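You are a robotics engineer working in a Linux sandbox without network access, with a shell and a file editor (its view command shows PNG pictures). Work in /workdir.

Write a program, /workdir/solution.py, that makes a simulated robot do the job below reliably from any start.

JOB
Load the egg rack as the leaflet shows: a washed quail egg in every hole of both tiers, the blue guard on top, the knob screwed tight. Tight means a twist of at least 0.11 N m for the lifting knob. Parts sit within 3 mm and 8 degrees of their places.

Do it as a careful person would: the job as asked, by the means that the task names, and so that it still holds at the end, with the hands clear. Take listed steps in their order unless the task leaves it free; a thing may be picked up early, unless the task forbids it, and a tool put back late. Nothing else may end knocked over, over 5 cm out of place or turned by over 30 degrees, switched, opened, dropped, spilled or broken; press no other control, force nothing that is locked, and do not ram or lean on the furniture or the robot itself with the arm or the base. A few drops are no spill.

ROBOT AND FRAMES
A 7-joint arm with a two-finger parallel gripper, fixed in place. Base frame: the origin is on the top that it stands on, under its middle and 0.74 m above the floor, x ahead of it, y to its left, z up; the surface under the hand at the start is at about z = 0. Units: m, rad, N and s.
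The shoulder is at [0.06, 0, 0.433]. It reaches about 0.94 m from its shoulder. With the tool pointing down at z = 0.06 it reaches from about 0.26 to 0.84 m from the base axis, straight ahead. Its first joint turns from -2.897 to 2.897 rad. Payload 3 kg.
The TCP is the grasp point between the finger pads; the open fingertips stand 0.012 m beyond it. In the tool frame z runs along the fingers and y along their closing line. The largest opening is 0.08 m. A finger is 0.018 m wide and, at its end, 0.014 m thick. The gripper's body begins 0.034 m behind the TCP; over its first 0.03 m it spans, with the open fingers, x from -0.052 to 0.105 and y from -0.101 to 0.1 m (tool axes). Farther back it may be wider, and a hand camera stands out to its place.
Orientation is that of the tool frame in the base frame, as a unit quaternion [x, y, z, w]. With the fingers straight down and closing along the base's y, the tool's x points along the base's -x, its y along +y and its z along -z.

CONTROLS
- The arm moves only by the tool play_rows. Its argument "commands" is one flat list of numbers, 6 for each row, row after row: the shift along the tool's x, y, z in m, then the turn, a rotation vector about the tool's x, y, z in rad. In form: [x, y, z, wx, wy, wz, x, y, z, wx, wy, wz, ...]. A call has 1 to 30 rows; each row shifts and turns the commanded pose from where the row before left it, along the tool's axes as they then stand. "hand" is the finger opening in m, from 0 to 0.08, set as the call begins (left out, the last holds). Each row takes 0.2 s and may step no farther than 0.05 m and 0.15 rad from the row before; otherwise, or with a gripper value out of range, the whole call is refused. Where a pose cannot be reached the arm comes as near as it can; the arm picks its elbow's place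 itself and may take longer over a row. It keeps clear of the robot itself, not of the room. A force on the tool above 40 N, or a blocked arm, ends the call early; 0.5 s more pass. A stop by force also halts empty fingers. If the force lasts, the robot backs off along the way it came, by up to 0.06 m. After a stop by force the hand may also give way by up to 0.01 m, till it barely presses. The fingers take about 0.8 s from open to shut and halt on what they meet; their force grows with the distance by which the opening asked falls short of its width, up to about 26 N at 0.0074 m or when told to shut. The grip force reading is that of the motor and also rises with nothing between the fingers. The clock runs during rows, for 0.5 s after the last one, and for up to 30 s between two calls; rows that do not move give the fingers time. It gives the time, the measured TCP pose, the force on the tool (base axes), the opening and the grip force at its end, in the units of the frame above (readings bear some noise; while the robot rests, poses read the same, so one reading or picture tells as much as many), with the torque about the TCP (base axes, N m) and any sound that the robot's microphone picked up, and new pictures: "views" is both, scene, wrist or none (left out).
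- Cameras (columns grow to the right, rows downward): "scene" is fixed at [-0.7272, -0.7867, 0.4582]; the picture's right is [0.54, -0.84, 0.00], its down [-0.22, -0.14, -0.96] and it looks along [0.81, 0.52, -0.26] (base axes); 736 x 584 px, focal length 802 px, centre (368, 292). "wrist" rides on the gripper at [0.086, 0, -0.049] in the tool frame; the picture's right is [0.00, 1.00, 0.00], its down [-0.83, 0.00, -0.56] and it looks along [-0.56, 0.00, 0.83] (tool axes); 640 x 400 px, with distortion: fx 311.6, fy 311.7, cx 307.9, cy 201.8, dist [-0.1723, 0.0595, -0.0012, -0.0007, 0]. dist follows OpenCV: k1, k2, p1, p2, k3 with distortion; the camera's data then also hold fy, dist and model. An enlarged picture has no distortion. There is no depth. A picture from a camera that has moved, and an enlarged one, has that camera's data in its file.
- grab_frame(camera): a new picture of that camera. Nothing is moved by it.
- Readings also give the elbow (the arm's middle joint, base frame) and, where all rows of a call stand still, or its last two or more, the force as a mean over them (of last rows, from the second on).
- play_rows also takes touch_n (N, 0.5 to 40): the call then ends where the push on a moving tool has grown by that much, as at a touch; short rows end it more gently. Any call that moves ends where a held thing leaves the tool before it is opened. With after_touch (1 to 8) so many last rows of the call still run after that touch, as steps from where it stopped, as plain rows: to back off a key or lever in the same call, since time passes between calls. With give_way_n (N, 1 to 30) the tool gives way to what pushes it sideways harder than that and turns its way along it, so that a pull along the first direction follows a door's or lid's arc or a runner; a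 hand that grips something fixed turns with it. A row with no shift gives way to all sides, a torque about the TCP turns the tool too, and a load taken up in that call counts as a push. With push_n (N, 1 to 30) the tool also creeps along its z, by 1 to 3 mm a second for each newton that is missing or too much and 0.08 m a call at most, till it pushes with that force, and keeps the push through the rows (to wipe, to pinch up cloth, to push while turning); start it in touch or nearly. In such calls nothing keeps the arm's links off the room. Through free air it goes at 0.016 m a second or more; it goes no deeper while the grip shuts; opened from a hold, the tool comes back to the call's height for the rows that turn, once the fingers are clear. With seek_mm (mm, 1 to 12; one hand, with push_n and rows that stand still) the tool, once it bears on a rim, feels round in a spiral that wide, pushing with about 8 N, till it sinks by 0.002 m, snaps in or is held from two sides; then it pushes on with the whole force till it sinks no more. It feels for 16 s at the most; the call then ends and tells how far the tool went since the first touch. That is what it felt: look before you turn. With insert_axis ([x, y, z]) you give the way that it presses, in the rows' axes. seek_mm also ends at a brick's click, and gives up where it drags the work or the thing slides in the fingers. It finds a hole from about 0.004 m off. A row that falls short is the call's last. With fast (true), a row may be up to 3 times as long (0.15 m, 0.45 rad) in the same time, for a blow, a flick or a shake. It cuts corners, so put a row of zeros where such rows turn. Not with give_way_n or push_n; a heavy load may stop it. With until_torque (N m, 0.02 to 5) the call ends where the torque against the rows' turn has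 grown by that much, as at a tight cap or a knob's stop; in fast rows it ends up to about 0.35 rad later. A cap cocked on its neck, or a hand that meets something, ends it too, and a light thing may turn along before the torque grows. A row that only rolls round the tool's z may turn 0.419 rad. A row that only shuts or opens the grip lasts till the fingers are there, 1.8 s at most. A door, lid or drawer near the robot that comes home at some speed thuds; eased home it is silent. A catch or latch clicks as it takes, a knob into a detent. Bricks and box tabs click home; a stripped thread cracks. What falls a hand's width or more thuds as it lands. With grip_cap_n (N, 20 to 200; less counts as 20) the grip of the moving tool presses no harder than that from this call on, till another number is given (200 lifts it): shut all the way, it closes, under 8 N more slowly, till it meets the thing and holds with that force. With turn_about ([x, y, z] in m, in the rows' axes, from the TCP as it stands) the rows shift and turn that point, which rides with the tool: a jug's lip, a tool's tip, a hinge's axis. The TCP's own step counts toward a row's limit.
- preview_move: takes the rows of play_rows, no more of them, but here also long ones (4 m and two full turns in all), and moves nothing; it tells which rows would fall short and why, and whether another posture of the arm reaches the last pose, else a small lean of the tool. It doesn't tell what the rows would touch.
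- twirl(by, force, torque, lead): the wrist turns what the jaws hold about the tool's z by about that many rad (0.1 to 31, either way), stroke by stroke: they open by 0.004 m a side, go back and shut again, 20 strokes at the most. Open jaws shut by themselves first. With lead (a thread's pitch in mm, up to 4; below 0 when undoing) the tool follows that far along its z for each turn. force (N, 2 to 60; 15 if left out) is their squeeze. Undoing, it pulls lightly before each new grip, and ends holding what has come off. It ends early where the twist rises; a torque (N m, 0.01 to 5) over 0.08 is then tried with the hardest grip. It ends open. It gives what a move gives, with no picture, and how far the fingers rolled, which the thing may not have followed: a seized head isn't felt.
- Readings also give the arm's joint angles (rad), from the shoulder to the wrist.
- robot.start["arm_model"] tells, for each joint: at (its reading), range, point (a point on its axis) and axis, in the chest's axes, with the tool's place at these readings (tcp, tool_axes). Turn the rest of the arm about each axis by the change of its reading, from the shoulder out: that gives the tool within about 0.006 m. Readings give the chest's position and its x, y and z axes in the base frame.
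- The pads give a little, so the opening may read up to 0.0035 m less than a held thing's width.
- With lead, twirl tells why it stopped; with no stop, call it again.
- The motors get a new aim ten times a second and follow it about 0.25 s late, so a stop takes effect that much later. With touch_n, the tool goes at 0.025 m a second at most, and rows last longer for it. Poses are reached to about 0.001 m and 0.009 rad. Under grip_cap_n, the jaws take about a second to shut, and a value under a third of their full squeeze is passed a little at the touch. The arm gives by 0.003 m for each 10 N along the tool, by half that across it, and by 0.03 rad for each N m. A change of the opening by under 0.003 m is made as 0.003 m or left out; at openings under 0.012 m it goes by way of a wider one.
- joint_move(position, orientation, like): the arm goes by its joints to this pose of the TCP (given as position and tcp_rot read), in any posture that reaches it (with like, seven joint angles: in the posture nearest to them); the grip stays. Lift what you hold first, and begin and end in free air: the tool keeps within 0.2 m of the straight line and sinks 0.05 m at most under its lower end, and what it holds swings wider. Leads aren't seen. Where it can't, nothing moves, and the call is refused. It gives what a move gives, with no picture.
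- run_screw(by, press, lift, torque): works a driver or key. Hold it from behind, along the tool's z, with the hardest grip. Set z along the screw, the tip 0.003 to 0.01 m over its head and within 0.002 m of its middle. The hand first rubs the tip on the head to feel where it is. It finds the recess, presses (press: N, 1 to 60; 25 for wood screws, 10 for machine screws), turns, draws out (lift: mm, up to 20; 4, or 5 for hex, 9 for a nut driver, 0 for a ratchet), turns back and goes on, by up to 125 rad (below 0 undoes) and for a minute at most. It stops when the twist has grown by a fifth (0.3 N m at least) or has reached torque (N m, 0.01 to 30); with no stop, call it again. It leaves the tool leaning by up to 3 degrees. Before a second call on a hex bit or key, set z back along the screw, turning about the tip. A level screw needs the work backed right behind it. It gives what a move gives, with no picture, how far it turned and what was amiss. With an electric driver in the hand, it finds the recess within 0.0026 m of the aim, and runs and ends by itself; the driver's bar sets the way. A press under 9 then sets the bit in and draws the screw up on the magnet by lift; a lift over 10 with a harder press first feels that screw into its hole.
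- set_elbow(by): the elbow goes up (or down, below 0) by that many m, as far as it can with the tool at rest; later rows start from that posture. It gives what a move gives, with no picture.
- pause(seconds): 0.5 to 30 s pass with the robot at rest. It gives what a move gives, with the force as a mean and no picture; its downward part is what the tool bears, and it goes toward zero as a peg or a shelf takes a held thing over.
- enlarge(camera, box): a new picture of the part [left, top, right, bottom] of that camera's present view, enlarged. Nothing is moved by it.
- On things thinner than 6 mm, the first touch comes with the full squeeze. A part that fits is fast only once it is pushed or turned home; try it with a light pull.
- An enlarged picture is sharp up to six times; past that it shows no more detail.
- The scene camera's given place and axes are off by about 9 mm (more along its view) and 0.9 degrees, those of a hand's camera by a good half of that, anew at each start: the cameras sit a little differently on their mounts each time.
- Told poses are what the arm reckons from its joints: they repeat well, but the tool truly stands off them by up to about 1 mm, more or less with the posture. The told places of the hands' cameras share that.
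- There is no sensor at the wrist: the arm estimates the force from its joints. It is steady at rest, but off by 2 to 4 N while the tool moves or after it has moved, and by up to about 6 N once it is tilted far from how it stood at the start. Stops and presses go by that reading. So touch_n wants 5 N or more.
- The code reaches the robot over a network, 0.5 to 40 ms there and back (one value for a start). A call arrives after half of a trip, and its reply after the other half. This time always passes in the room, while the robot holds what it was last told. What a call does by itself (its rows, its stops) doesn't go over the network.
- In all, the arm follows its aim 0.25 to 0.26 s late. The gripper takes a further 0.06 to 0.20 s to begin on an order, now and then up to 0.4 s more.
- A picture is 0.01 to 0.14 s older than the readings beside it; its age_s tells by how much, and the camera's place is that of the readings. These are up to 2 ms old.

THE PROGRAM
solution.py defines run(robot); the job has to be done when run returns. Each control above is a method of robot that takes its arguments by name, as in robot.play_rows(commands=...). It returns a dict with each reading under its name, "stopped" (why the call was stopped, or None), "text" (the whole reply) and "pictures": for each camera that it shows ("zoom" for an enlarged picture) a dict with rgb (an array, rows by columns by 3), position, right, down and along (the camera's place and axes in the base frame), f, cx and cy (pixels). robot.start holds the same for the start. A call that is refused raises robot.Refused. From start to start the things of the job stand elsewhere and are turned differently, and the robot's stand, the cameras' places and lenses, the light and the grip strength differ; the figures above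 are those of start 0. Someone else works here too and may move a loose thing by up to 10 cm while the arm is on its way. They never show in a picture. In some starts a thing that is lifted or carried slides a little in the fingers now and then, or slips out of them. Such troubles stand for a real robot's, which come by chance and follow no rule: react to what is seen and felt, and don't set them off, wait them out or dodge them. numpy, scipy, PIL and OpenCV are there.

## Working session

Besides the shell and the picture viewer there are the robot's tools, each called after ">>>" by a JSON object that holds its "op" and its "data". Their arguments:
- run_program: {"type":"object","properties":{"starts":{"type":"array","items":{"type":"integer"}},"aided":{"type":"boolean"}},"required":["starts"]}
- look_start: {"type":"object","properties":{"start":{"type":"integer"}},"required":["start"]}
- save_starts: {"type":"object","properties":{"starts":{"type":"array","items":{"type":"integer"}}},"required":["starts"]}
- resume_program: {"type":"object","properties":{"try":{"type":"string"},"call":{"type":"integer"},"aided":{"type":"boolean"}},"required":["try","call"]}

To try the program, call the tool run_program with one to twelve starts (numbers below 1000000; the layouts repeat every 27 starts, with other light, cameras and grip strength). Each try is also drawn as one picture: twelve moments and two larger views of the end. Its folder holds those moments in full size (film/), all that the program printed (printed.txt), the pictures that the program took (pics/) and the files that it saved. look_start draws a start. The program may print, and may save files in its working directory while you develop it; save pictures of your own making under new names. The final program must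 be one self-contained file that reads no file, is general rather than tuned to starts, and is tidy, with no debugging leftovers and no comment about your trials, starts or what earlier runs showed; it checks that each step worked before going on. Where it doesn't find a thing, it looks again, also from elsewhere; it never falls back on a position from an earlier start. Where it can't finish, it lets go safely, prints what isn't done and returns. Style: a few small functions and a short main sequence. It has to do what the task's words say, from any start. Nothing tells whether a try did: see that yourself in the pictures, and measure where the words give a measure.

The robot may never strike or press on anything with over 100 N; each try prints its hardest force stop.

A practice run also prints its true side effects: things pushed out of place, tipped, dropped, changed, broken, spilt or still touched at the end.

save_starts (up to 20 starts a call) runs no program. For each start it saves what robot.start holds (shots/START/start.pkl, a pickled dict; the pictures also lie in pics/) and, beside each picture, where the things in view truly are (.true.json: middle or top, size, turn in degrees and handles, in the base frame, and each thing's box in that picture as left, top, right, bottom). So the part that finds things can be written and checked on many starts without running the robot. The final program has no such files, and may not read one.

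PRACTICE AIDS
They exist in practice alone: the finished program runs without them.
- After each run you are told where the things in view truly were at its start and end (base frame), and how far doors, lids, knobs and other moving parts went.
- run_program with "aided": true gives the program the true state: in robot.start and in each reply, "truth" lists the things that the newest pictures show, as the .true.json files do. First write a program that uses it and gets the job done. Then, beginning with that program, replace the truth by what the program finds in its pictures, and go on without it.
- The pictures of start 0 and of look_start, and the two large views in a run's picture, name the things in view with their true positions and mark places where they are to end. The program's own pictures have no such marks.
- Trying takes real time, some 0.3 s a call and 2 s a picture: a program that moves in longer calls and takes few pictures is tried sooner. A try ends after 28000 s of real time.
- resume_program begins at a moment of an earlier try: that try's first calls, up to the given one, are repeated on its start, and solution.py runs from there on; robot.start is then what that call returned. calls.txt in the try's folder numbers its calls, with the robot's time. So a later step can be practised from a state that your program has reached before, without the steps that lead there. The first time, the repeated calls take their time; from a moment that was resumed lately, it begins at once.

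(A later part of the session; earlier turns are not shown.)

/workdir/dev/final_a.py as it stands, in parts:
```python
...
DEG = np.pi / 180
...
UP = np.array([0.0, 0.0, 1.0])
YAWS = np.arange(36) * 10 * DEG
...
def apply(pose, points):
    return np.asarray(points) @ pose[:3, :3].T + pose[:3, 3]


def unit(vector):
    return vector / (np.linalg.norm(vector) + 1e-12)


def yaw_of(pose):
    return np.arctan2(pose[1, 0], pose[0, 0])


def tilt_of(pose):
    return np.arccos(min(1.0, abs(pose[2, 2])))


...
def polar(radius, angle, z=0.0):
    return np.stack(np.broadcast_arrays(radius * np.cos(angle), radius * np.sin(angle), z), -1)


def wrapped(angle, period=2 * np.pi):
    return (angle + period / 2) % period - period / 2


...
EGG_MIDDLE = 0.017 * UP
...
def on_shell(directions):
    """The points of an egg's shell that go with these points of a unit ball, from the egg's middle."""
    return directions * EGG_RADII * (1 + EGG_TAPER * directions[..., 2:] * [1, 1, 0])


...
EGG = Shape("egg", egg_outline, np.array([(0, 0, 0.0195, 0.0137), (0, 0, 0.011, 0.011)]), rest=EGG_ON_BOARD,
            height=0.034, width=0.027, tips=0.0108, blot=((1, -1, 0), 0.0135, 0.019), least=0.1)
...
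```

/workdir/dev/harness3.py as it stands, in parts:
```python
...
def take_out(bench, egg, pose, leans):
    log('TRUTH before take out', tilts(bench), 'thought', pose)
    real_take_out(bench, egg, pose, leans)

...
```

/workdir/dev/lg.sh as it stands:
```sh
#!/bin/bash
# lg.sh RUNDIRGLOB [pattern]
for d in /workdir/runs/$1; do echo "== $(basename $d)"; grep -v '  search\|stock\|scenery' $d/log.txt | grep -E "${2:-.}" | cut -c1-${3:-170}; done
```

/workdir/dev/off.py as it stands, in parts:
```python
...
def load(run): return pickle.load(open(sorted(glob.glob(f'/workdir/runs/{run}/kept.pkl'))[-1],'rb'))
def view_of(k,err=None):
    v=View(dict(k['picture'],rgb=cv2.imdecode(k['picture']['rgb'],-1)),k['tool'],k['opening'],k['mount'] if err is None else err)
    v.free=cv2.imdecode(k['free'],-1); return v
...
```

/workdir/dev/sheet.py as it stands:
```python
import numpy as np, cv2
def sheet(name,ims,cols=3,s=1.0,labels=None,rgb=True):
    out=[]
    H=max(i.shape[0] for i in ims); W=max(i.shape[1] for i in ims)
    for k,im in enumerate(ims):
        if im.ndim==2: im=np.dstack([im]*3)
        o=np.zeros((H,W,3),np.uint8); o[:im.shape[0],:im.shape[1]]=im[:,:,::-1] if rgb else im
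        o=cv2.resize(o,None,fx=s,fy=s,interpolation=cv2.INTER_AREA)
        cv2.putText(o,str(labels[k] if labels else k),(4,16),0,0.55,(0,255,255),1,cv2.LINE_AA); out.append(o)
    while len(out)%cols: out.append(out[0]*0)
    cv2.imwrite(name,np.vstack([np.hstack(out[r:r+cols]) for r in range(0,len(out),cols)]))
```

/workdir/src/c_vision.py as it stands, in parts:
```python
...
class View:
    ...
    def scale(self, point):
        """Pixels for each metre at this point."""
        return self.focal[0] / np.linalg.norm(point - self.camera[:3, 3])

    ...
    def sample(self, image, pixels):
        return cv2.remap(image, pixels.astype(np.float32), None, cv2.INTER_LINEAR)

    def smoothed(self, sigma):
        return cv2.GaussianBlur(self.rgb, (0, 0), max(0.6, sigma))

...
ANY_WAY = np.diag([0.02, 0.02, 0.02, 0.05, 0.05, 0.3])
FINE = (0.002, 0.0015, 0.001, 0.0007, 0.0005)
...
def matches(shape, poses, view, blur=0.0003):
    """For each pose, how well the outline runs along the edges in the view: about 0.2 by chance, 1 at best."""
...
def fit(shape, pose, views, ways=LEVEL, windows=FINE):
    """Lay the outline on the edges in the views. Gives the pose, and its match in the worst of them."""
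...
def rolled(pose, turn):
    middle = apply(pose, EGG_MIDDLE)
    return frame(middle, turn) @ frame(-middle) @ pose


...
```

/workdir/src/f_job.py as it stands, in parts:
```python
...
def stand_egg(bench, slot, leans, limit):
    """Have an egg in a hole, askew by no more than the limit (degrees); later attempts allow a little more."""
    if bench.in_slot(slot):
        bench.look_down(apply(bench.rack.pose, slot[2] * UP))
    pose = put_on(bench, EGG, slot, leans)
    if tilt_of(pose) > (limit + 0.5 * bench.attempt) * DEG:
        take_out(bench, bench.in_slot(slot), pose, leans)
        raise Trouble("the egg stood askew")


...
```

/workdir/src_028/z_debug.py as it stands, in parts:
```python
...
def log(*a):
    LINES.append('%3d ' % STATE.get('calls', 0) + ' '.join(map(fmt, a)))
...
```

>>> {"op": "run_program", "data": {"starts": [210,212,213,214,215,216], "aided": true}}

```text
start 210: the program ran to its end; ended at 694 s after 580 calls; force stops 0; side effects: none; picture: runs/053_start210/film.png
truly, at the start (base frame, m): egg rack foot middle [0.327, 0.331, 0.067], turned 162.0 degrees; egg tier middle [0.256, 0.127, 0.027], turned -90.0 degrees; washed quail egg middle [0.214, 0.642, 0.03], turned -91.0 degrees; washed quail egg middle [0.213, 0.59, 0.03], turned -1.0 degrees; washed quail egg middle [0.212, 0.538, 0.03], turned 89.0 degrees; washed quail egg middle [0.211, 0.486, 0.03], turned 179.0 degrees; washed quail egg middle [0.266, 0.641, 0.03], turned -91.0 degrees; washed quail egg middle [0.265, 0.589, 0.03], turned -1.0 degrees; egg tier middle [0.256, -0.033, 0.027], turned -90.0 degrees; washed quail egg middle [0.264, 0.537, 0.03], turned 89.0 degrees; washed quail egg middle [0.263, 0.485, 0.03], turned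 179.0 degrees; washed quail egg middle [0.318, 0.64, 0.03], turned -91.0 degrees; washed quail egg middle [0.317, 0.588, 0.03], turned -1.0 degrees; washed quail egg middle [0.316, 0.536, 0.03], turned 89.0 degrees; washed quail egg middle [0.315, 0.484, 0.03], turned 179.0 degrees; orange spacer middle [0.413, -0.012, 0.018], turned 109.0 degrees
truly, at the end (base frame, m): egg rack foot middle [0.326, 0.332, 0.067], turned 162.0 degrees; egg tier middle [0.326, 0.332, 0.041], turned -71.0 degrees; washed quail egg middle [0.213, 0.641, 0.03], turned -93.0 degrees; washed quail egg middle [0.212, 0.59, 0.03], turned -3.0 degrees; washed quail egg middle [0.371, 0.323, 0.036], turned -73.0 degrees; washed quail egg middle [0.341, 0.289, 0.036], turned 34.0 degrees; washed quail egg middle [0.265, 0.64, 0.03], turned -93.0 degrees; washed quail egg middle [0.264, 0.589, 0.03], turned -2.0 degrees; egg tier middle [0.256, -0.033, 0.027], turned -90.0 degrees; washed quail egg middle [0.263, 0.537, 0.03], turned 88.0 degrees; washed quail egg middle [0.281, 0.341, 0.036], turned -177.0 degrees; washed quail egg middle [0.317, 0.64, 0.03], turned -93.0 degrees; washed quail egg middle [0.316, 0.588, 0.03], turned -3.0 degrees; washed quail egg middle [0.315, 0.536, 0.03], turned 88.0 degrees; washed quail egg middle [0.296, 0.297, 0.036], turned -47.0 degrees; orange spacer middle [0.413, -0.012, 0.018], turned 109.0 degrees
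0.024 [(25, 0, [2]), (32, 0, [5]), (40, 1, [4]), (50, 0, [2])]
mounted 5 real 397 s, cpu 67 s

start 212: the program ran to its end; ended at 650 s after 562 calls; force stops 0; side effects: none; picture: runs/053_start212/film.png
truly, at the start (base frame, m): egg rack foot middle [0.457, -0.075, 0.067], turned 24.0 degrees; egg tier middle [0.568, -0.251, 0.027], turned -47.0 degrees; washed quail egg middle [0.202, 0.1, 0.03], turned -45.0 degrees; washed quail egg middle [0.239, 0.064, 0.03], turned 45.0 degrees; washed quail egg middle [0.276, 0.027, 0.03], turned 135.0 degrees; washed quail egg middle [0.312, -0.01, 0.03], turned -135.0 degrees; washed quail egg middle [0.239, 0.137, 0.03], turned -45.0 degrees; washed quail egg middle [0.276, 0.101, 0.03], turned 45.0 degrees; egg tier middle [0.677, -0.369, 0.027], turned -47.0 degrees; washed quail egg middle [0.312, 0.064, 0.03], turned 135.0 degrees; washed quail egg middle [0.349, 0.027, 0.03], turned -135.0 degrees; washed quail egg middle [0.276, 0.174, 0.03], turned -45.0 degrees; washed quail egg middle [0.313, 0.137, 0.03], turned 45.0 degrees; washed quail egg middle [0.349, 0.1, 0.03], turned 135.0 degrees; washed quail egg middle [0.386, 0.064, 0.03], turned -135.0 degrees; orange spacer middle [0.764, -0.22, 0.018], turned 69.0 degrees
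truly, at the end (base frame, m): egg rack foot middle [0.457, -0.075, 0.067], turned 24.0 degrees; egg tier middle [0.457, -0.075, 0.041], turned 31.0 degrees; washed quail egg middle [0.202, 0.1, 0.03], turned -48.0 degrees; washed quail egg middle [0.239, 0.063, 0.03], turned 43.0 degrees; washed quail egg middle [0.275, 0.026, 0.03], turned 132.0 degrees; washed quail egg middle [0.418, -0.099, 0.036], turned 120.0 degrees; washed quail egg middle [0.239, 0.136, 0.03], turned -47.0 degrees; washed quail egg middle [0.276, 0.099, 0.03], turned 42.0 degrees; egg tier middle [0.677, -0.369, 0.027], turned -47.0 degrees; washed quail egg middle [0.458, -0.121, 0.036], turned 131.0 degrees; washed quail egg middle [0.457, -0.029, 0.036], turned -55.0 degrees; washed quail egg middle [0.276, 0.173, 0.03], turned -48.0 degrees; washed quail egg middle [0.313, 0.136, 0.03], turned 43.0 degrees; washed quail egg middle [0.35, 0.099, 0.031], turned -88.0 degrees; washed quail egg middle [0.417, -0.053, 0.035], turned -69.0 degrees; orange spacer middle [0.764, -0.22, 0.018], turned 69.0 degrees
0.024 [(25, 0, [1]), (32, 0, [1]), (40, 0, [4]), (50, 0, [2])]
mounted 5 real 370 s, cpu 55 s

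start 213: the program ran to its end; ended at 783 s after 677 calls; force stops 0; side effects: none; picture: runs/053_start213/film.png
truly, at the start (base frame, m): egg rack foot middle [0.302, 0.219, 0.067], turned 96.0 degrees; egg tier middle [0.246, 0.03, 0.027], turned -87.0 degrees; washed quail egg middle [0.214, 0.528, 0.03], turned -90.0 degrees; washed quail egg middle [0.214, 0.476, 0.03], turned 0.0 degrees; washed quail egg middle [0.214, 0.424, 0.03], turned 90.0 degrees; washed quail egg middle [0.214, 0.372, 0.03], turned 180.0 degrees; washed quail egg middle [0.266, 0.528, 0.03], turned -90.0 degrees; washed quail egg middle [0.266, 0.476, 0.03], turned 0.0 degrees; egg tier middle [0.255, -0.13, 0.027], turned -87.0 degrees; washed quail egg middle [0.266, 0.424, 0.03], turned 90.0 degrees; washed quail egg middle [0.266, 0.372, 0.03], turned 180.0 degrees; washed quail egg middle [0.318, 0.528, 0.03], turned -90.0 degrees; washed quail egg middle [0.318, 0.476, 0.03], turned 0.0 degrees; washed quail egg middle [0.318, 0.424, 0.03], turned 90.0 degrees; washed quail egg middle [0.318, 0.372, 0.03], turned 180.0 degrees; orange spacer middle [0.371, -0.148, 0.018], turned 180.0 degrees
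truly, at the end (base frame, m): egg rack foot middle [0.302, 0.219, 0.067], turned 96.0 degrees; egg tier middle [0.302, 0.219, 0.09], turned -93.0 degrees; washed quail egg middle [0.214, 0.528, 0.03], turned -93.0 degrees; washed quail egg middle [0.215, 0.476, 0.03], turned -2.0 degrees; washed quail egg middle [0.299, 0.172, 0.084], turned -57.0 degrees; washed quail egg middle [0.263, 0.244, 0.085], turned 98.0 degrees; washed quail egg middle [0.266, 0.528, 0.03], turned -92.0 degrees; washed quail egg middle [0.267, 0.476, 0.03], turned -1.0 degrees; egg tier middle [0.301, 0.218, 0.041], turned -24.0 degrees; washed quail egg middle [0.26, 0.198, 0.085], turned -158.0 degrees; washed quail egg middle [0.34, 0.193, 0.084], turned 35.0 degrees; washed quail egg middle [0.318, 0.528, 0.03], turned -92.0 degrees; washed quail egg middle [0.319, 0.477, 0.03], turned -2.0 degrees; washed quail egg middle [0.319, 0.425, 0.03], turned 88.0 degrees; washed quail egg middle [0.319, 0.372, 0.03], turned 178.0 degrees; blue egg guard middle [0.381, 0.038, 0.018], turned -87.0 degrees
0.073 [(25, 0, [3]), (32, 0, [3]), (40, 0, [4]), (50, 0, [4])]
mounted 7 real 463 s, cpu 56 s

start 214: the program ran to its end; ended at 720 s after 616 calls; force stops 0; side effects: none; picture: runs/053_start214/film.png
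truly, at the start (base frame, m): egg rack foot middle [0.36, 0.131, 0.067], turned 104.0 degrees; egg tier middle [0.231, -0.066, 0.027], turned -90.0 degrees; washed quail egg middle [0.218, 0.428, 0.03], turned -92.0 degrees; washed quail egg middle [0.217, 0.377, 0.03], turned -2.0 degrees; washed quail egg middle [0.215, 0.325, 0.03], turned 88.0 degrees; washed quail egg middle [0.214, 0.273, 0.03], turned 178.0 degrees; washed quail egg middle [0.27, 0.427, 0.03], turned -92.0 degrees; washed quail egg middle [0.269, 0.375, 0.03], turned -2.0 degrees; egg tier middle [0.231, -0.226, 0.027], turned -90.0 degrees; washed quail egg middle [0.267, 0.323, 0.03], turned 88.0 degrees; washed quail egg middle [0.266, 0.271, 0.03], turned 178.0 degrees; washed quail egg middle [0.322, 0.426, 0.03], turned -92.0 degrees; washed quail egg middle [0.321, 0.374, 0.03], turned -2.0 degrees; washed quail egg middle [0.319, 0.322, 0.03], turned 88.0 degrees; washed quail egg middle [0.318, 0.27, 0.03], turned 178.0 degrees; orange spacer middle [0.351, -0.289, 0.018], turned 140.0 degrees
truly, at the end (base frame, m): egg rack foot middle [0.347, 0.153, 0.067], turned 104.0 degrees; egg tier middle [0.347, 0.153, 0.09], turned 49.0 degrees; washed quail egg middle [0.217, 0.428, 0.03], turned -93.0 degrees; washed quail egg middle [0.216, 0.376, 0.03], turned -3.0 degrees; washed quail egg middle [0.215, 0.324, 0.029], turned 172.0 degrees; washed quail egg middle [0.214, 0.272, 0.03], turned 177.0 degrees; washed quail egg middle [0.365, 0.109, 0.086], turned 37.0 degrees; washed quail egg middle [0.268, 0.375, 0.03], turned -2.0 degrees; egg tier middle [0.348, 0.153, 0.041], turned 43.0 degrees; washed quail egg middle [0.318, 0.118, 0.084], turned -45.0 degrees; washed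 quail egg middle [0.266, 0.271, 0.03], turned 178.0 degrees; washed quail egg middle [0.321, 0.426, 0.03], turned -94.0 degrees; washed quail egg middle [0.32, 0.374, 0.03], turned -3.0 degrees; washed quail egg middle [0.319, 0.322, 0.03], turned 88.0 degrees; washed quail egg middle [0.318, 0.27, 0.03], turned 177.0 degrees; orange spacer middle [0.347, 0.153, 0.065], turned -54.0 degrees
FAILED 32 the egg lies another way than was thought
0.073 [(25, 0, [2])]
mounted 5 real 426 s, cpu 81 s

start 215: the program ran to its end; ended at 902 s after 733 calls; force stops 0; side effects: none; picture: runs/053_start215/film.png
truly, at the start (base frame, m): egg rack foot middle [0.389, 0.128, 0.067], turned -77.0 degrees; egg tier middle [0.253, -0.057, 0.027], turned -88.0 degrees; washed quail egg middle [0.215, 0.429, 0.03], turned -92.0 degrees; washed quail egg middle [0.214, 0.377, 0.03], turned -2.0 degrees; washed quail egg middle [0.213, 0.325, 0.03], turned 89.0 degrees; washed quail egg middle [0.212, 0.273, 0.03], turned 178.0 degrees; washed quail egg middle [0.267, 0.428, 0.03], turned -92.0 degrees; washed quail egg middle [0.266, 0.376, 0.03], turned -2.0 degrees; egg tier middle [0.257, -0.217, 0.027], turned -88.0 degrees; washed quail egg middle [0.265, 0.324, 0.03], turned 88.0 degrees; washed quail egg middle [0.264, 0.272, 0.03], turned 179.0 degrees; washed quail egg middle [0.319, 0.427, 0.03], turned -92.0 degrees; washed quail egg middle [0.318, 0.375, 0.03], turned -2.0 degrees; washed quail egg middle [0.317, 0.323, 0.03], turned 88.0 degrees; washed quail egg middle [0.316, 0.271, 0.03], turned 179.0 degrees; orange spacer middle [0.378, -0.162, 0.018], turned 1.0 degrees
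truly, at the end (base frame, m): egg rack foot middle [0.39, 0.162, 0.067], turned -76.0 degrees; egg tier middle [0.253, -0.057, 0.027], turned -88.0 degrees; washed quail egg middle [0.354, 0.132, 0.036], turned -96.0 degrees; washed quail egg middle [0.435, 0.146, 0.038], turned 21.0 degrees; washed quail egg middle [0.213, 0.325, 0.03], turned 176.0 degrees; washed quail egg middle [0.212, 0.272, 0.03], turned 177.0 degrees; washed quail egg middle [0.398, 0.116, 0.035], turned -106.0 degrees; washed quail egg middle [0.346, 0.177, 0.036], turned -118.0 degrees; egg tier middle [0.389, 0.162, 0.041], turned 40.0 degrees; washed quail egg middle [0.265, 0.324, 0.03], turned 88.0 degrees; washed quail egg middle [0.264, 0.272, 0.03], turned 178.0 degrees; washed quail egg middle [0.319, 0.426, 0.03], turned -93.0 degrees; washed quail egg middle [0.318, 0.375, 0.03], turned -3.0 degrees; washed quail egg middle [0.317, 0.323, 0.03], turned 88.0 degrees; washed quail egg middle [0.316, 0.271, 0.03], turned 178.0 degrees; orange spacer middle [0.378, -0.162, 0.018], turned 1.0 degrees
FAILED 50 there is no clear way to take the egg
0.024 [(25, 2, [3]), (32, 0, [1]), (40, 0, [3])]
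mounted 5 real 523 s, cpu 129 s

start 216: the program ran to its end; ended at 609 s after 523 calls; force stops 0; side effects: none; picture: runs/053_start216/film.png
truly, at the start (base frame, m): egg rack foot middle [0.339, -0.101, 0.067], turned -126.0 degrees; egg tier middle [0.151, -0.176, 0.027], turned -137.0 degrees; washed quail egg middle [0.489, 0.186, 0.03], turned -135.0 degrees; washed quail egg middle [0.453, 0.15, 0.03], turned -45.0 degrees; washed quail egg middle [0.416, 0.113, 0.03], turned 45.0 degrees; washed quail egg middle [0.379, 0.076, 0.03], turned 135.0 degrees; washed quail egg middle [0.526, 0.15, 0.03], turned -135.0 degrees; washed quail egg middle [0.489, 0.113, 0.03], turned -45.0 degrees; egg tier middle [0.034, -0.286, 0.027], turned -137.0 degrees; washed quail egg middle [0.453, 0.076, 0.03], turned 45.0 degrees; washed quail egg middle [0.416, 0.04, 0.03], turned 135.0 degrees; washed quail egg middle [0.563, 0.113, 0.03], turned -135.0 degrees; washed quail egg middle [0.526, 0.076, 0.03], turned -45.0 degrees; washed quail egg middle [0.489, 0.04, 0.03], turned 45.0 degrees; washed quail egg middle [0.452, 0.003, 0.03], turned 135.0 degrees; orange spacer middle [0.188, -0.359, 0.018], turned 49.0 degrees
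truly, at the end (base frame, m): egg rack foot middle [0.375, -0.101, 0.067], turned -127.0 degrees; egg tier middle [0.151, -0.176, 0.027], turned -137.0 degrees; washed quail egg middle [0.362, -0.057, 0.036], turned -81.0 degrees; washed quail egg middle [0.387, -0.146, 0.036], turned -76.0 degrees; washed quail egg middle [0.416, 0.113, 0.03], turned 43.0 degrees; washed quail egg middle [0.379, 0.076, 0.03], turned 133.0 degrees; washed quail egg middle [0.343, -0.134, 0.036], turned 146.0 degrees; washed quail egg middle [0.49, 0.113, 0.03], turned 68.0 degrees; egg tier middle [0.375, -0.101, 0.041], turned -14.0 degrees; washed quail egg middle [0.453, 0.076, 0.03], turned 44.0 degrees; washed quail egg middle [0.33, -0.09, 0.036], turned -75.0 degrees; washed quail egg middle [0.563, 0.113, 0.03], turned -136.0 degrees; washed quail egg middle [0.526, 0.076, 0.03], turned -46.0 degrees; washed quail egg middle [0.49, 0.039, 0.03], turned 44.0 degrees; washed quail egg middle [0.452, 0.003, 0.03], turned 134.0 degrees; orange spacer middle [0.188, -0.359, 0.018], turned 49.0 degrees
0.024 [(25, 0, [5]), (32, 0, [4]), (40, 0, [3]), (50, 0, [1])]
mounted 5 real 334 s, cpu 48 s
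```

```bash
cd /workdir && dev/lg.sh '053_*' 'ROLLED|far|TRUTH|TROUBLE' 110 | sed -e 's/TRUTH before take out/T/' -e 's/the egg stood askew/askew/' -e 's/ROLLED \(.*\) size \([0-9]*\)\.[0-9]* spin \([-0-9]*\).*/ROLLED \2 spin \3/' -e 's/thought ([^y]*y[^ ]* /~/' | grep -v 'TROUBLE askew' | awk '/^==|ROLLED/{printf "\n"} {printf "%s | ", $0}'
```

```text
== 053_start210 | 
129 ROLLED 25 spin -1 | 142 T [20] ~t19.6) | 154 TROUBLE the fingers missed the egg | 162 T [8] ~t9.0) | 196 TRUTH after (25, 0, [2]) | 228 TROUBLE the egg does not come to rest in its place | 
244 ROLLED 29 spin -21 | 247 T [25] ~t23.5) | 281 TRUTH after (32, 0, [5]) | 303 TROUBLE the egg does not come to rest in its place | 306 TROUBLE there is no clear way to put the egg on | 
323 ROLLED 34 spin -29 | 326 T [30] ~t38.1) | 374 T [5] ~t5.6) | 402 TRUTH after (40, 1, [4]) | 
425 ROLLED 50 spin -22 | 442   far 0.55 3 [-15.00 55.00 40.00] | 443 T [61] ~t56.0) | 448 TROUBLE the egg lies another way than was thought | 460 T [61] ~t26.4) | 489 T [78] ~t20.3) | 545   far 0.76 4 [45.00 -10.00 40.00] | 546 T [53] ~t50.8) | 580 TRUTH after (50, 0, [2]) | 
== 053_start212 | 
116 ROLLED 25 spin 7 | 119 T [24] ~t22.2) | 155 TRUTH after (25, 0, [1]) | 
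178 ROLLED 32 spin -22 | 181 T [29] ~t13.0) | 187 TROUBLE the egg lies another way than was thought | 196 T [29] ~t26.8) | 225 T [12] ~t8.4) | 277 TRUTH after (32, 0, [1]) | 300 TROUBLE the egg does not come to rest in its place | 303 TROUBLE there is no clear way to put the egg on | 306 TROUBLE there is no clear way to put the egg on | 316 TROUBLE there is no clear way to take the egg | 329 TROUBLE there is no clear way to take the egg | 
363 ROLLED 27 spin -10 | 371 T [18] ~t18.1) | 422 TRUTH after (40, 0, [4]) | 
445 ROLLED 50 spin -20 | 478 T [52] ~t25.9) | 482 TROUBLE the egg lies another way than was thought | 490 T [52] ~t26.2) | 494 TROUBLE the egg lies another way than was thought | 503 T [52] ~t24.9) | 528 TROUBLE the egg lies another way than was thought | 562 TRUTH after (50, 0, [2]) | 
== 053_start213 | 
181 ROLLED 25 spin -11 | 189 T [21] ~t20.5) | 229 TRUTH after (25, 0, [3]) | 251 TROUBLE the egg does not come to rest in its place | 267 TROUBLE the egg does not come to rest in its place | 283 TROUBLE the egg does not come to rest in its place | 317 TROUBLE the egg does not come to rest in its place | 
333 ROLLED 23 spin 6 | 336 T [18] ~t19.1) | 369 TRUTH after (32, 0, [3]) | 391 TROUBLE the egg does not come to rest in its place | 394 TROUBLE there is no clear way to put the egg on | 397 TROUBLE there is no clear way to put the egg on | 430 TROUBLE the egg does not come to rest in its place | 447 TROUBLE the egg does not come to rest in its place | 
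463 ROLLED 27 spin -27 | 466 T [26] ~t24.2) | 518 TRUTH after (40, 0, [4]) | 518 TROUBLE there is no clear way to take the egg | 553 TROUBLE the egg does not come to rest in its place | 556 TROUBLE there is no clear way to put the egg on | 590 TROUBLE the egg does not come to rest in its place | 593 TROUBLE there is no clear way to put the egg on | 609 TROUBLE the egg does not come to rest in its place | 
642 ROLLED 32 spin -12 | 645 T [37] ~t33.7) | 677 TRUTH after (50, 0, [4]) | 
== 053_start214 | 191 TROUBLE the egg does not come to rest in its place | 194 TROUBLE there is no clear way to put the egg on | 
211 ROLLED 21 spin 14 | 247   far 0.48 4 [-40.00 5.00 50.00] | 248 T [24] ~t46.7) | 252 TROUBLE the egg lies another way than was thought | 268   far 0.46 4 [15.00 -10.00 35.00] | 269 T [24] ~t24.1) | 298 T [6] ~t34.9) | 336 T [32] ~t11.0) | 393 TRUTH after (25, 0, [2]) | 
415 ROLLED 32 spin 23 | 418 T [28] ~t17.0) | 423 TROUBLE the egg lies another way than was thought | 431 T [28] ~t16.6) | 435 TROUBLE the egg lies another way than was thought | 443 T [28] ~t17.3) | 447 TROUBLE the egg lies another way than was thought | 455 T [28] ~t18.2) | 483 T [5] ~t35.0) | 488 TROUBLE the egg lies another way than was thought | 496 T [5] ~t14.8) | 539 TROUBLE the egg does not come to rest in its place | 565 T [26] ~t12.0) | 597 T [52] ~t8.9) | 601 TROUBLE the egg lies another way than was thought | 609 T [52] ~t8.6) | 613 TROUBLE the egg lies another way than was thought | 
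== 053_start215 |  67 TROUBLE can't find the rack | 167 TROUBLE the egg does not come to rest in its place | 
183 ROLLED 23 spin -27 | 191 T [16] ~t24.0) | 235   far 0.79 4 [-5.00 0.00 20.00] | 240 T [5] ~t39.1) | 291   far 0.65 4 [-20.00 15.00 30.00] | 292 T [29] ~t28.9) | 325 TRUTH after (25, 2, [3]) | 325 TROUBLE there is no clear way to take the egg | 363 TROUBLE the egg does not come to rest in its place | 
382 ROLLED 27 spin -0 | 385 T [26] ~t25.9) | 436 TRUTH after (32, 0, [1]) | 
459 ROLLED 40 spin 18 | 467 T [43] ~t45.3) | 502 TRUTH after (40, 0, [3]) | 502 TROUBLE there is no clear way to take the egg | 515 TROUBLE there is no clear way to take the egg | 
552 ROLLED 43 spin 23 | 555 T [43] ~t35.5) | 560 TROUBLE the egg lies another way than was thought | 571 T [43] ~t19.3) | 616   far 0.58 4 [-45.00 15.00 -45.00] | 617 T [60] ~t44.3) | 617 TROUBLE there is no clear way to take the egg | 636   far 0.46 4 [-60.00 -5.00 -25.00] | 637 T [60] ~t49.2) | 637 TROUBLE there is no clear way to take the egg | 660   far 0.66 4 [-50.00 10.00 -45.00] | 661 T [60] ~t43.2) | 661 TROUBLE there is no clear way to take the egg | 682   far 0.62 4 [-50.00 10.00 -35.00] | 683 T [60] ~t47.1) | 683 TROUBLE there is no clear way to take the egg | 706   far 0.65 4 [-50.00 10.00 -35.00] | 707 T [60] ~t49.6) | 707 TROUBLE there is no clear way to take the egg | 729   far 0.64 3 [-50.00 15.00 -40.00] | 730 T [60] ~t48.9) | 730 TROUBLE there is no clear way to take the egg | 
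== 053_start216 | 118 TROUBLE there is no clear way to take the egg | 
157 ROLLED 23 spin 11 | 160 T [16] ~t18.9) | 197 TRUTH after (25, 0, [5]) | 
221 ROLLED 32 spin -3 | 224 T [27] ~t26.8) | 254 T [7] ~t5.4) | 288 TRUTH after (32, 0, [4]) | 
316 ROLLED 40 spin 25 | 325 T [40] ~t35.6) | 325 TROUBLE there is no clear way to take the egg | 341 T [40] ~t35.4) | 341 TROUBLE there is no clear way to take the egg | 348 T [40] ~t30.9) | 360 TROUBLE the fingers missed the egg | 378 T [41] ~t40.1) | 410 TRUTH after (40, 0, [3]) | 420 TROUBLE there is no clear way to take the egg | 433 TROUBLE there is no clear way to take the egg | 
468 ROLLED 43 spin -4 | 471 T [41] ~t39.3) | 523 TRUTH after (50, 0, [1]) | 
```

```bash
cd /workdir && python3 - <<'EOF'
import glob, re, numpy as np
s = []
for f in sorted(glob.glob('runs/051*/log.txt') + glob.glob('runs/026*/log.txt')):
    s += [(float(m[1]), float(m[2])) for m in re.finditer(r'speckles (\S+) .* t([\d.]+)\)', open(f).read())]
s = np.array(s); print(len(s), np.percentile(s[:, 0], [0, 0.5, 1, 2, 5, 10, 25, 50]))
print(s[s[:, 0] < 0.66].tolist())
EOF
dev/lg.sh '053_start214' 'ROLLED|far|TRUTH|TROUBLE|speckles|placed egg' 110 | sed -n '4,75p' | sed -e 's/(.* y/(y/' | awk '{printf "%s | ", $0}'
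```

```text
717 [0.52   0.5758 0.6516 0.71   0.78   0.826  0.88   0.92  ]
[[0.57, 14.3], [0.54, 14.3], [0.58, 10.6], [0.65, 1.8], [0.65, 2.0], [0.63, 1.5], [0.52, 5.4], [0.55, 5.7]]
211 ROLLED [20.56 6.68 0.00] size 21.62 spin 14.44 (y48.2 t21.6) | 213 placed egg [4.08 -5.25 0.00] 0.62 pic 43 | 218 placed egg [3.54 -4.66 0.00] 0.78 pic 44 | 221 placed egg [3.85 -5.11 0.00] 0.70 pic 45 | 224 placed egg [3.68 -5.00 0.00] 0.74 pic 46 | 238 placed egg [1.16 -1.59 0.00] 0.77 pic 51 | 238   speckles 0.31 (y62.6 t22.3) | 241 placed egg [1.15 -1.96 0.00] 0.77 pic 52 | 241   speckles 0.21 (y73.6 t8.7) | 244 placed egg [1.85 -2.55 0.00] 0.72 pic 53 | 244   speckles 0.30 (y73.2 t13.9) | 247 placed egg [1.03 -1.84 0.00] 0.73 pic 54 | 247   speckles 0.25 (y73.3 t13.0) | 247   far 0.48 4 [-40.00 5.00 50.00] | 247   speckles 0.63 (y122.8 t46.7) | 248 TRUTH before take out [24] thought (y122.8 t46.7) | 252   speckles 0.65 (y108.8 t43.5) | 252 TROUBLE the egg lies another way than was thought | 259 placed egg [1.63 -2.70 0.00] 0.71 pic 57 | 259   speckles 0.41 (y72.8 t17.5) | 262 placed egg [1.72 -2.22 0.00] 0.74 pic 58 | 262   speckles 0.26 (y73.3 t12.5) | 265 placed egg [1.78 -2.40 0.00] 0.72 pic 59 | 265   speckles 0.31 (y73.2 t14.1) | 268 placed egg [0.96 -1.90 0.00] 0.73 pic 60 | 268   speckles 0.24 (y73.3 t10.5) | 268   far 0.46 4 [15.00 -10.00 35.00] | 268   speckles 0.54 (y108.2 t24.1) | 269 TRUTH before take out [24] thought (y108.2 t24.1) | 274   speckles 0.40 (y107.7 t26.1) | 279 TROUBLE the egg stood askew | 297 placed egg [0.45 0.31 0.00] 0.73 pic 65 | 297   speckles 0.66 (y102.1 t34.9) | 298 TRUTH before take out [6] thought (y102.1 t34.9) | 305   speckles 0.27 (y94.6 t8.5) | 310 TROUBLE the egg stood askew | 328 placed egg [1.32 -3.19 0.00] 0.70 pic 70 | 328   speckles 0.45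 (y142.6 t38.4) | 332 placed egg [0.93 -1.99 0.00] 0.72 pic 71 | 332   speckles 0.50 (y136.1 t5.4) | 335 placed egg [1.72 -3.30 0.00] 0.68 pic 72 | 335   speckles 0.57 (y136.4 t11.0) | 336 TRUTH before take out [32] thought (y136.4 t11.0) | 342   speckles 0.69 (y137.3 t16.2) | 347 TROUBLE the egg stood askew | 387 placed egg [0.36 -0.21 0.00] 0.75 pic 78 | 387   speckles 0.97 (y-132.0 t1.8) | 392 placed egg [0.55 -0.26 0.00] 0.82 pic 79 | 392   speckles 0.95 (y-131.5 t2.0) | 393 TRUTH after (25, 0, [2]) | 415 ROLLED [25.41 -19.45 0.00] size 32.00 spin 23.83 (y-22.5 t32.0) | 417 placed egg [-1.32 -2.45 0.00] 0.66 pic 83 | 417   speckles 0.58 (y-1.4 t17.0) | 418 TRUTH before take out [28] thought (y-1.4 t17.0) | 423   speckles 0.64 (y-7.7 t24.3) | 423 TROUBLE the egg lies another way than was thought | 430 placed egg [-1.49 -2.53 0.00] 0.70 pic 86 | 430   speckles 0.68 (y2.6 t16.6) | 431 TRUTH before take out [28] thought (y2.6 t16.6) | 435   speckles 0.52 (y4.0 t34.3) | 435 TROUBLE the egg lies another way than was thought | 442 placed egg [-0.95 -1.36 0.00] 0.64 pic 89 | 442   speckles 0.67 (y2.6 t17.3) | 443 TRUTH before take out [28] thought (y2.6 t17.3) | 447   speckles 0.51 (y7.1 t35.7) | 447 TROUBLE the egg lies another way than was thought | 454 placed egg [-1.49 -2.69 0.00] 0.71 pic 92 | 454   speckles 0.66 (y0.6 t18.2) | 455 TRUTH before take out [28] thought (y0.6 t18.2) | 459   speckles 0.57 (y-3.8 t20.3) | 464 TROUBLE the egg stood askew | 482 placed egg [-0.15 0.65 0.00] 0.79 pic 97 | 
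```

```bash
cd /workdir && cat > dev/eggset.py <<'EOF'
exec(open('/workdir/dev/off.py').read())
import re, os
def events(pattern):
    """(run, call, (skin view, pose), [(view, pose)...], truth tilt) for each inspection of an egg"""
    for d in sorted(glob.glob('/workdir/runs/' + pattern)):
        K = pickle.load(open(d + '/kept.pkl', 'rb'))['kept']; L = [l for l in open(d + '/log.txt').read().splitlines()]
        skins, cur, group, fresh = [], None, [], False
        def flush():
            if group:
                k = K[group[0]]; pose = k['marks'][0][1]
                T = k['truth'] or []
                t = [x['tilt'] for x in T if 'quail' in x['name'] and np.linalg.norm(x['centre'] - apply(pose, EGG_MIDDLE)) < 0.012]
                if fresh: skins.append((pose[:3, 3], cur))
                s = [s for p, s in skins if np.linalg.norm(p - pose[:3, 3]) < 0.015]
                if t and s: return (os.path.basename(d), k['call'], (view_of(K[s[-1]]), K[s[-1]]['marks'][0][1]), [(view_of(K[i]), K[i]['marks'][0][1]) for i in group], t[0])
        for i, l in enumerate(L):
            if 'placed egg' in l:
                group.append(int(l.split('pic')[1])); continue
            if 'speckles' in l or ' far ' in l: continue
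            e = flush()
            if group: fresh = False
            group = []
            if e: yield e
            if 'sight egg' in l:
                n = int(l.split('pic')[1]); pose = K[n]['marks'][0][1]
                if 'speckles' not in L[i + 1]: cur = n
                else: cur = ([s for p, s in skins if np.linalg.norm(p - pose[:3, 3]) < 0.025 and pose[2, 3] > 0.016] or [cur])[-1]
            if 'lowered egg' in l: fresh = True
EOF
cat > dev/spin1.py <<'EOF'
exec(open('/workdir/dev/eggset.py').read())
def log(*a): pass
heights = np.linspace(-1, 1, 1500); SHELL = polar(np.sqrt(1 - heights ** 2), np.arange(1500) * 2.4, heights)
def speckles(view, pose, directions, turns=np.eye(3)[None]):
    middle, turns = apply(pose, EGG_MIDDLE), (turns @ pose[:3, :3]).transpose(0, 2, 1)
    fine, coarse = (view.smoothed(blur * view.scale(middle))[..., 0] + 8 for blur in (0.0004, 0.0025))
    pixels = view.pixels(on_shell(directions) @ turns + middle)
    facing = directions @ turns @ unit(view.camera[:3, 3] - middle)
    return (np.clip(view.sample(np.log(fine / coarse), pixels), -0.4, 0.1), np.clip((facing - 0.6) * 4, 0, 1) * view.sample(view.free, pixels))
def skin_of(view, pose):
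    (dark,), (weight,) = speckles(view, pose, SHELL)
    return SHELL[weight > 0], dark[weight > 0], weight[weight > 0]
def agreement(skin, view, pose, turns):
    seen, weight = speckles(view, pose, skin[0], Rotation.from_rotvec(turns).as_matrix())
    weight = weight * skin[2] + 1e-9
    a, b = (x - np.sum(x * weight, 1, keepdims=True) / weight.sum(1, keepdims=True) for x in (seen, skin[1]))
    scores = np.sum(a * b * weight, 1) / np.sqrt(np.sum(a * a * weight, 1) * np.sum(b * b * weight, 1) + 1e-9)
    return scores * np.minimum(1, weight.sum(1) / 100)
def follow(skin, view, pose, stages):
    for step, count, sstep, scount in stages:
        ticks = np.arange(-count, count + 1) * step * DEG
        turns = np.array(list(product(ticks, ticks, np.arange(-scount, scount + 1) * sstep * DEG)))
        scores = agreement(skin, view, pose, turns)
        pose = fit(EGG, rolled(pose, turns[scores.argmax()]), [view], windows=FINE[1 if step > 2 else 2:])[0]
    return pose, scores.max()
OLD = ((4, 7, 2, 1), (2, 3, 1, 1), (1, 3, .5, 1), (.5, 3, .25, 1), (.5, 3, .25, 1))
NEW = ((4, 7, 4, 7), (2, 3, 2, 3), (1, 3, 1, 3), (.5, 3, .5, 3), (.5, 3, .5, 3))
if __name__ == '__main__':
    R = []
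    for run, call, s, sights, t in events(sys.argv[1]):
        skin = skin_of(*s); view, pose = sights[0]; r = [t]
        for st in (OLD, NEW):
            p, sc = follow(skin, view, pose, st); r += [tilt_of(p) / DEG, sc, wrapped(yaw_of(p) - yaw_of(pose)) / DEG]
        R.append(r)
        if len(sys.argv) > 2 and (t > 10 or min(r[2], r[5]) < 0.7): print(run, call, np.round(r, 2))
    R = np.array(R); np.save('/workdir/v/spin.npy', R); ok = R[:, 0] <= 10
    for j in (1, 4):
        e = (R[:, j] - R[:, 0])[ok]; print(ok.sum(), 'err mean %.2f sd %.2f min %.1f max %.1f' % (e.mean(), e.std(), e.min(), e.max()), 'score', np.percentile(R[ok, j + 1], [0, 2, 10, 50]), 'spin', np.percentile(abs(R[ok, j + 2]), [50, 90, 100]))
EOF
time timeout 570 python3 dev/spin1.py '051_start1[01]*' v
```

```text
051_start108 374 [16.   16.86  0.84 -2.08 16.37  0.84 -2.03]
051_start113 543 [11.   11.56  0.87 -2.36 11.57  0.87 -2.34]
138 err mean 0.40 sd 0.69 min -1.5 max 2.1 score [0.71 0.78 0.84 0.93] spin [0.54 2.02 4.11]
138 err mean 0.41 sd 0.66 min -1.0 max 2.1 score [0.71 0.78 0.84 0.93] spin [0.51 2.   7.08]
real	1m8.164s
user	1m7.221s
sys	0m1.916s
```

```bash
cd /workdir && time timeout 570 python3 dev/spin1.py '053_*' v | sed 's/053_start//'
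```

```text
210 131 [20.   19.45  0.82  1.06 19.46  0.82  1.06]
210 246 [25.   23.5   0.55  6.77 23.47  0.86 26.4 ]
210 325 [30.   38.11  0.57  5.79 30.81  0.91 31.51]
210 427 [61.   17.49  0.37  3.76 18.25  0.38 12.64]
210 455 [61.   23.76  0.44 -1.19 14.35  0.58 26.33]
210 488 [ 78.    45.36   0.44   0.52  44.35   0.47 -11.65]
210 534 [53.   17.44  0.53 -1.3  17.45  0.53 -1.31]
210 575 [  2.    34.14   0.34  -9.06  49.36   0.49 -43.67]
212 118 [24.   22.16  0.98 -6.32 22.54  0.98 -6.32]
212 180 [29.   13.05  0.51  1.58 14.14  0.52  3.94]
212 195 [29.   26.77  0.64  5.47 29.59  0.9  27.63]
212 224 [12.    8.39  0.58  4.34 11.88  0.9  20.12]
212 365 [18.   20.57  0.88  1.21 19.5   0.95  4.97]
212 447 [ 52.    27.35   0.33  -5.75  24.52   0.34 -25.94]
212 477 [52.   33.9   0.46  5.32 32.18  0.49  7.26]
212 489 [52.   27.79  0.47  3.53 28.79  0.46  6.91]
212 502 [52.   29.16  0.44  2.19 29.43  0.44  2.66]
213 183 [21.   20.18  0.45  2.51 21.88  0.52 10.85]
213 335 [ 18.    19.15   0.77  -5.92  18.1    0.82 -11.64]
213 465 [26.   24.22  0.65  6.34 25.68  0.82 27.15]
213 644 [37.   35.61  0.49 -2.17 36.09  0.49 -3.81]
213 672 [ 4.   25.5   0.38  7.44 17.58  0.72 29.13]
214 213 [ 24.    25.33   0.72  -7.49  23.47   0.87 -16.26]
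214 238 [ 24.    22.28   0.31  -6.83  23.01   0.65 -21.74]
214 259 [24.   17.53  0.41  3.35 13.13  0.48 16.39]
214 265 [24.   14.08  0.31  3.79 14.42  0.51 23.26]
214 297 [ 6.   34.93  0.66  2.08 35.64  0.63 -0.16]
214 328 [ 32.    38.43   0.45   2.55  40.28   0.55 -11.41]
214 417 [ 28.    16.99   0.58  -5.26  27.17   0.94 -25.38]
214 430 [ 28.    16.64   0.68  -1.25  26.7    0.68 -22.66]
214 442 [ 28.    17.33   0.67  -1.23  26.72   0.68 -22.58]
214 454 [ 28.    18.15   0.66  -3.22  26.7    0.68 -22.66]
214 482 [  5.    34.99   0.53   2.3    3.97   0.86 -23.95]
214 495 [  5.    14.8    0.61  -3.56   4.1    0.94 -22.94]
214 557 [26.   22.22  0.44  5.52 33.54  0.5  38.78]
214 592 [ 52.    13.94   0.32  -1.21  16.14   0.6  -39.2 ]
214 608 [52.   33.25  0.71  0.83 34.69  0.69  0.69]
215 185 [16.   43.47  0.39  0.69 16.39  0.87 26.12]
215 190 [16.   24.02  0.51  3.8  17.6   0.83 25.04]
215 219 [ 5.   27.21  0.42  0.97  6.    0.89 23.93]
215 275 [29.   34.98  0.44 -9.97 28.91  0.9  34.63]
215 384 [26.   25.86  0.86 -0.1  25.82  0.86  0.25]
215 461 [43.   23.61  0.46 -6.3  23.7   0.46 -6.25]
215 554 [ 43.    35.51   0.54 -10.02  39.37   0.78 -23.61]
215 570 [43.   19.26  0.7   5.35 21.94  0.74 17.13]
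215 599 [ 60.    12.88   0.27   4.45   3.53   0.58 -39.92]
215 624 [60.   12.21  0.33 -3.48 35.39  0.48 27.15]
215 645 [60.   15.5   0.36  5.07 21.24  0.47 42.27]
215 668 [60.   17.58  0.37  0.99 18.14  0.46 41.17]
215 691 [60.   14.    0.38  4.87 15.7   0.46 27.53]
215 706 [60.   29.18  0.44  1.96 35.92  0.59 40.92]
215 714 [60.   16.53  0.38  5.13 21.7   0.43 38.28]
216 159 [ 16.    18.86   0.73  -2.62  16.55   0.91 -11.09]
216 223 [27.   26.83  0.88  4.91 26.93  0.92  9.61]
216 318 [ 40.    31.33   0.48   6.93  37.27   0.78 -29.52]
216 333 [ 40.    30.68   0.51   5.59  39.16   0.89 -29.99]
216 347 [40.   30.87  0.53  6.79 23.22  0.79 41.99]
216 370 [ 41.    32.24   0.58   4.71  31.87   0.75 -22.14]
216 470 [41.   39.33  0.92  4.31 39.33  0.92  4.4 ]
27 err mean 4.86 sd 10.92 min -2.8 max 32.1 score [0.34 0.36 0.49 0.88] spin [2.02 4.02 9.06]
27 err mean 2.95 sd 10.71 min -2.5 max 47.4 score [0.49 0.56 0.78 0.9 ] spin [ 2.02 23.94 43.67]
real	0m39.461s
user	0m38.941s
sys	0m1.185s
```

```bash
cd /workdir && cat > dev/spin2.py <<'EOF'
exec(open('/workdir/dev/spin1.py').read().split("if __name__")[0])
def far(skin, sights, K=6):
    ticks = np.arange(-72, 73, 6) * DEG
    leans = Rotation.from_rotvec([t for t in product(ticks, ticks, [0]) if np.hypot(*t[:2]) < 1.3])
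    turns = np.array([(leans * Rotation.from_rotvec(s * 6 * DEG * UP)).as_rotvec() for s in range(60)])
    scores = np.array([np.mean([agreement(skin, *s, some) for s in sights], 0) for some in turns]).ravel(); turns = turns.reshape(-1, 3)
    out = []
    for _ in range(K):
        k = scores.argmax(); first = scores[k]; turn = turns[k]
        scores[(Rotation.from_rotvec(turns) * Rotation.from_rotvec(-turn)).magnitude() < 20 * DEG] = -1
        ss = [(v, fit(EGG, rolled(p, turn), [v])[0]) for v, p in sights]
        for step in (3, 1.5, 0.7):
            g = np.array(list(product(np.arange(-3, 4) * step * DEG, repeat=3)))
            sc = np.mean([agreement(skin, *s, g) for s in ss], 0)
            fits = [fit(EGG, rolled(p, g[sc.argmax()]), [v], windows=FINE[2:]) for v, p in ss]
            ss = [(v, f[0]) for (v, _), f in zip(ss, fits)]
        out.append((first, sc.max(), np.mean([f[1] for f in fits]), tilt_of(ss[0][1]) / DEG))
    return out
for run, call, s, sights, t in events(sys.argv[1]):
    if len(sights) < 3: continue
    t0 = time.time(); skin = skin_of(*s)
    r = far(skin, sights)
    p, m = fit(EGG, sights[1][1], [v for v, _ in sights], ANY_WAY * [1, 1, 1, 6, 6, 1], (0.003, 0.003) + FINE)
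    print(run[-3:], call, 'T', t, 'outline %.0f %.2f |' % (tilt_of(p) / DEG, m), ' '.join('%.2f/%.2f/%.2f/%.0f' % x for x in sorted(r, key=lambda x: -x[1])[:4]), '%.0fs' % (time.time() - t0), flush=True)
EOF
time timeout 570 python3 dev/spin2.py '053_*'
```

```text
210 131 T 20 outline 21 0.82 | 0.81/0.89/0.82/20 0.49/0.54/0.73/29 0.45/0.53/0.73/29 0.47/0.51/0.75/25 7s
210 427 T 61 outline 5 0.59 | 0.37/0.39/0.66/2 0.36/0.38/0.52/49 0.37/0.36/0.61/39 0.38/0.35/0.67/16 10s
210 534 T 53 outline 15 0.66 | 0.44/0.47/0.46/54 0.47/0.47/0.54/40 0.50/0.40/0.52/42 0.46/0.38/0.58/69 10s
212 447 T 52 outline 20 0.69 | 0.34/0.35/0.53/20 0.33/0.34/0.54/54 0.32/0.31/0.38/34 0.33/0.31/0.43/35 9s
214 213 T 24 outline 25 0.76 | 0.65/0.64/0.79/28 0.68/0.63/0.78/29 0.51/0.62/0.78/22 0.56/0.58/0.60/50 10s
214 238 T 24 outline 5 0.69 | 0.80/0.83/0.81/27 0.81/0.83/0.81/25 0.70/0.79/0.66/42 0.57/0.75/0.75/16 9s
214 328 T 32 outline 15 0.70 | 0.54/0.55/0.53/47 0.59/0.51/0.50/53 0.52/0.49/0.50/55 0.50/0.45/0.59/52 7s
214 557 T 26 outline 25 0.73 | 0.45/0.54/0.64/40 0.54/0.52/0.68/39 0.45/0.52/0.71/37 0.47/0.46/0.58/38 7s
215 219 T 5 outline 5 0.81 | 0.78/0.84/0.83/5 0.46/0.49/0.67/39 0.39/0.47/0.77/26 0.42/0.43/0.82/10 11s
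215 275 T 29 outline 17 0.72 | 0.56/0.77/0.80/29 0.38/0.47/0.80/36 0.43/0.38/0.55/46 0.39/0.35/0.55/32 9s
215 599 T 60 outline 28 0.55 | 0.58/0.61/0.47/46 0.55/0.60/0.47/48 0.57/0.59/0.54/31 0.51/0.59/0.54/29 9s
215 624 T 60 outline 14 0.61 | 0.46/0.46/0.51/59 0.39/0.46/0.51/50 0.39/0.44/0.57/33 0.40/0.43/0.52/35 9s
215 645 T 60 outline 16 0.62 | 0.64/0.69/0.52/53 0.62/0.56/0.56/32 0.54/0.55/0.58/32 0.52/0.50/0.54/35 9s
215 668 T 60 outline 29 0.65 | 0.57/0.57/0.51/51 0.61/0.52/0.53/51 0.52/0.50/0.56/34 0.51/0.50/0.54/47 9s
215 691 T 60 outline 13 0.62 | 0.63/0.67/0.47/48 0.55/0.66/0.47/45 0.59/0.63/0.51/48 0.53/0.62/0.52/32 7s
215 714 T 60 outline 51 0.69 | 0.60/0.60/0.44/51 0.50/0.54/0.50/53 0.53/0.50/0.53/34 0.49/0.50/0.46/49 10s
216 333 T 40 outline 16 0.70 | 0.37/0.86/0.78/35 0.58/0.79/0.74/23 0.49/0.75/0.75/27 0.66/0.65/0.66/32 7s
216 370 T 41 outline 9 0.64 | 0.48/0.55/0.53/28 0.35/0.48/0.51/23 0.44/0.47/0.53/27 0.48/0.47/0.52/27 7s
real	2m40.280s
user	2m40.676s
sys	0m3.111s
```

```bash
cd /workdir && cat > dev/spin3.py <<'EOF'
exec(open('/workdir/dev/spin1.py').read().split("if __name__")[0])
ROLL = ANY_WAY * [1, 1, 1, 6, 6, 1]
for run, call, s, sights, t in events(sys.argv[1]):
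    if len(sights) < 3: continue
    t0 = time.time(); skin = skin_of(*s); views = [v for v, _ in sights]
    pose = fit(EGG, sights[1][1], views, ANY_WAY[:3])[0]
    fits = [fit(EGG, rolled(pose, polar(tilt * DEG, yaw)), views, ROLL) for tilt in (15, 45, 75) for yaw in YAWS[::4]]
    fits = sorted([(np.mean([matches(EGG, [p], v)[0] for v in views]), m, p) for p, m in fits], key=lambda x: -x[0])
    p = fits[0][2]
    spins = p[:3, 2] * np.arange(0, 360, 5)[:, None] * DEG
    sc = np.mean([agreement(skin, v, p, spins) for v in views], 0)
    q = rolled(p, spins[sc.argmax()])
    fo = [follow(skin, v, q, NEW[1:]) for v in views]
    print(run[-3:], call, 'T', t, ' '.join('%.2f/%.2f/%.0f' % (a, b, tilt_of(p) / DEG) for a, b, p in fits[:4]), '| z %.1f spin %.2f' % (apply(p, EGG_MIDDLE)[2] * 1000, sc.max()), ' '.join('%.2f/%.0f' % (s, tilt_of(p) / DEG) for p, s in fo), '%.0fs' % (time.time() - t0), flush=True)
EOF
time timeout 570 python3 dev/spin3.py '053_*'
```

```text
210 131 T 20 0.82/0.82/21 0.82/0.82/21 0.82/0.81/21 0.82/0.82/21 | z 37.4 spin 0.87 0.82/19 0.93/22 0.94/20 3s
210 427 T 61 0.78/0.72/65 0.78/0.71/65 0.76/0.70/62 0.69/0.64/45 | z 38.0 spin 0.13 0.34/71 0.10/64 0.07/67 0.12/59 4s
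210 534 T 53 0.79/0.73/57 0.79/0.73/57 0.79/0.73/56 0.79/0.73/54 | z 38.1 spin 0.18 0.23/51 0.23/69 0.28/50 0.39/70 4s
212 447 T 52 0.81/0.77/58 0.81/0.78/56 0.75/0.73/48 0.70/0.62/23 | z 38.1 spin 0.29 0.61/52 0.60/48 0.66/48 0.32/51 4s
214 213 T 24 0.81/0.77/25 0.81/0.76/25 0.81/0.76/25 0.81/0.76/23 | z 85.5 spin 0.40 0.61/22 0.80/20 0.80/18 0.76/19 4s
214 238 T 24 0.81/0.80/19 0.81/0.76/16 0.80/0.74/17 0.79/0.74/10 | z 87.6 spin 0.55 0.84/27 0.85/24 0.81/23 0.83/25 4s
214 328 T 32 0.81/0.80/35 0.81/0.80/34 0.81/0.80/35 0.81/0.80/35 | z 85.4 spin 0.22 0.27/45 0.46/45 0.42/45 3s
214 557 T 26 0.81/0.81/29 0.81/0.80/29 0.81/0.80/29 0.81/0.81/29 | z 85.2 spin 0.20 0.38/15 0.40/16 0.37/16 3s
215 219 T 5 0.83/0.82/9 0.83/0.82/10 0.82/0.81/7 0.82/0.81/10 | z 36.1 spin 0.44 0.89/6 0.84/4 0.85/5 0.82/4 0.86/6 5s
215 275 T 29 0.81/0.77/33 0.81/0.77/34 0.80/0.76/32 0.80/0.75/31 | z 36.8 spin 0.64 0.90/29 0.56/28 0.85/30 0.81/29 4s
215 599 T 60 0.82/0.80/65 0.70/0.68/46 0.67/0.62/43 0.66/0.62/36 | z 38.4 spin 0.09 0.04/64 0.02/63 0.14/66 0.19/67 4s
215 624 T 60 0.81/0.76/67 0.80/0.74/67 0.68/0.63/45 0.66/0.62/17 | z 37.5 spin 0.14 0.03/66 0.02/64 0.09/67 0.40/71 4s
215 645 T 60 0.79/0.71/71 0.73/0.69/39 0.72/0.65/34 0.71/0.68/36 | z 36.7 spin 0.08 0.03/65 0.11/67 0.01/61 0.21/67 4s
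215 668 T 60 0.78/0.73/71 0.78/0.71/71 0.78/0.76/57 0.76/0.72/48 | z 38.1 spin 0.08 0.03/65 0.01/62 0.12/66 0.25/66 4s
215 691 T 60 0.82/0.81/68 0.69/0.66/45 0.68/0.60/41 0.66/0.61/42 | z 37.4 spin 0.06 0.03/65 0.04/64 0.11/66 3s
215 714 T 60 0.82/0.81/69 0.81/0.79/65 0.69/0.65/44 0.67/0.63/45 | z 37.2 spin 0.05 0.03/66 0.02/63 0.02/59 0.19/67 4s
216 333 T 40 0.82/0.81/41 0.82/0.81/42 0.76/0.72/20 0.76/0.72/20 | z 37.1 spin 0.81 0.89/39 0.89/38 0.88/37 3s
216 370 T 41 0.50/0.43/58 0.49/0.43/69 0.48/0.39/87 0.45/0.40/33 | z 36.3 spin 0.16 0.21/53 0.21/51 0.24/53 3s
real	1m11.917s
user	1m11.497s
sys	0m0.700s
```

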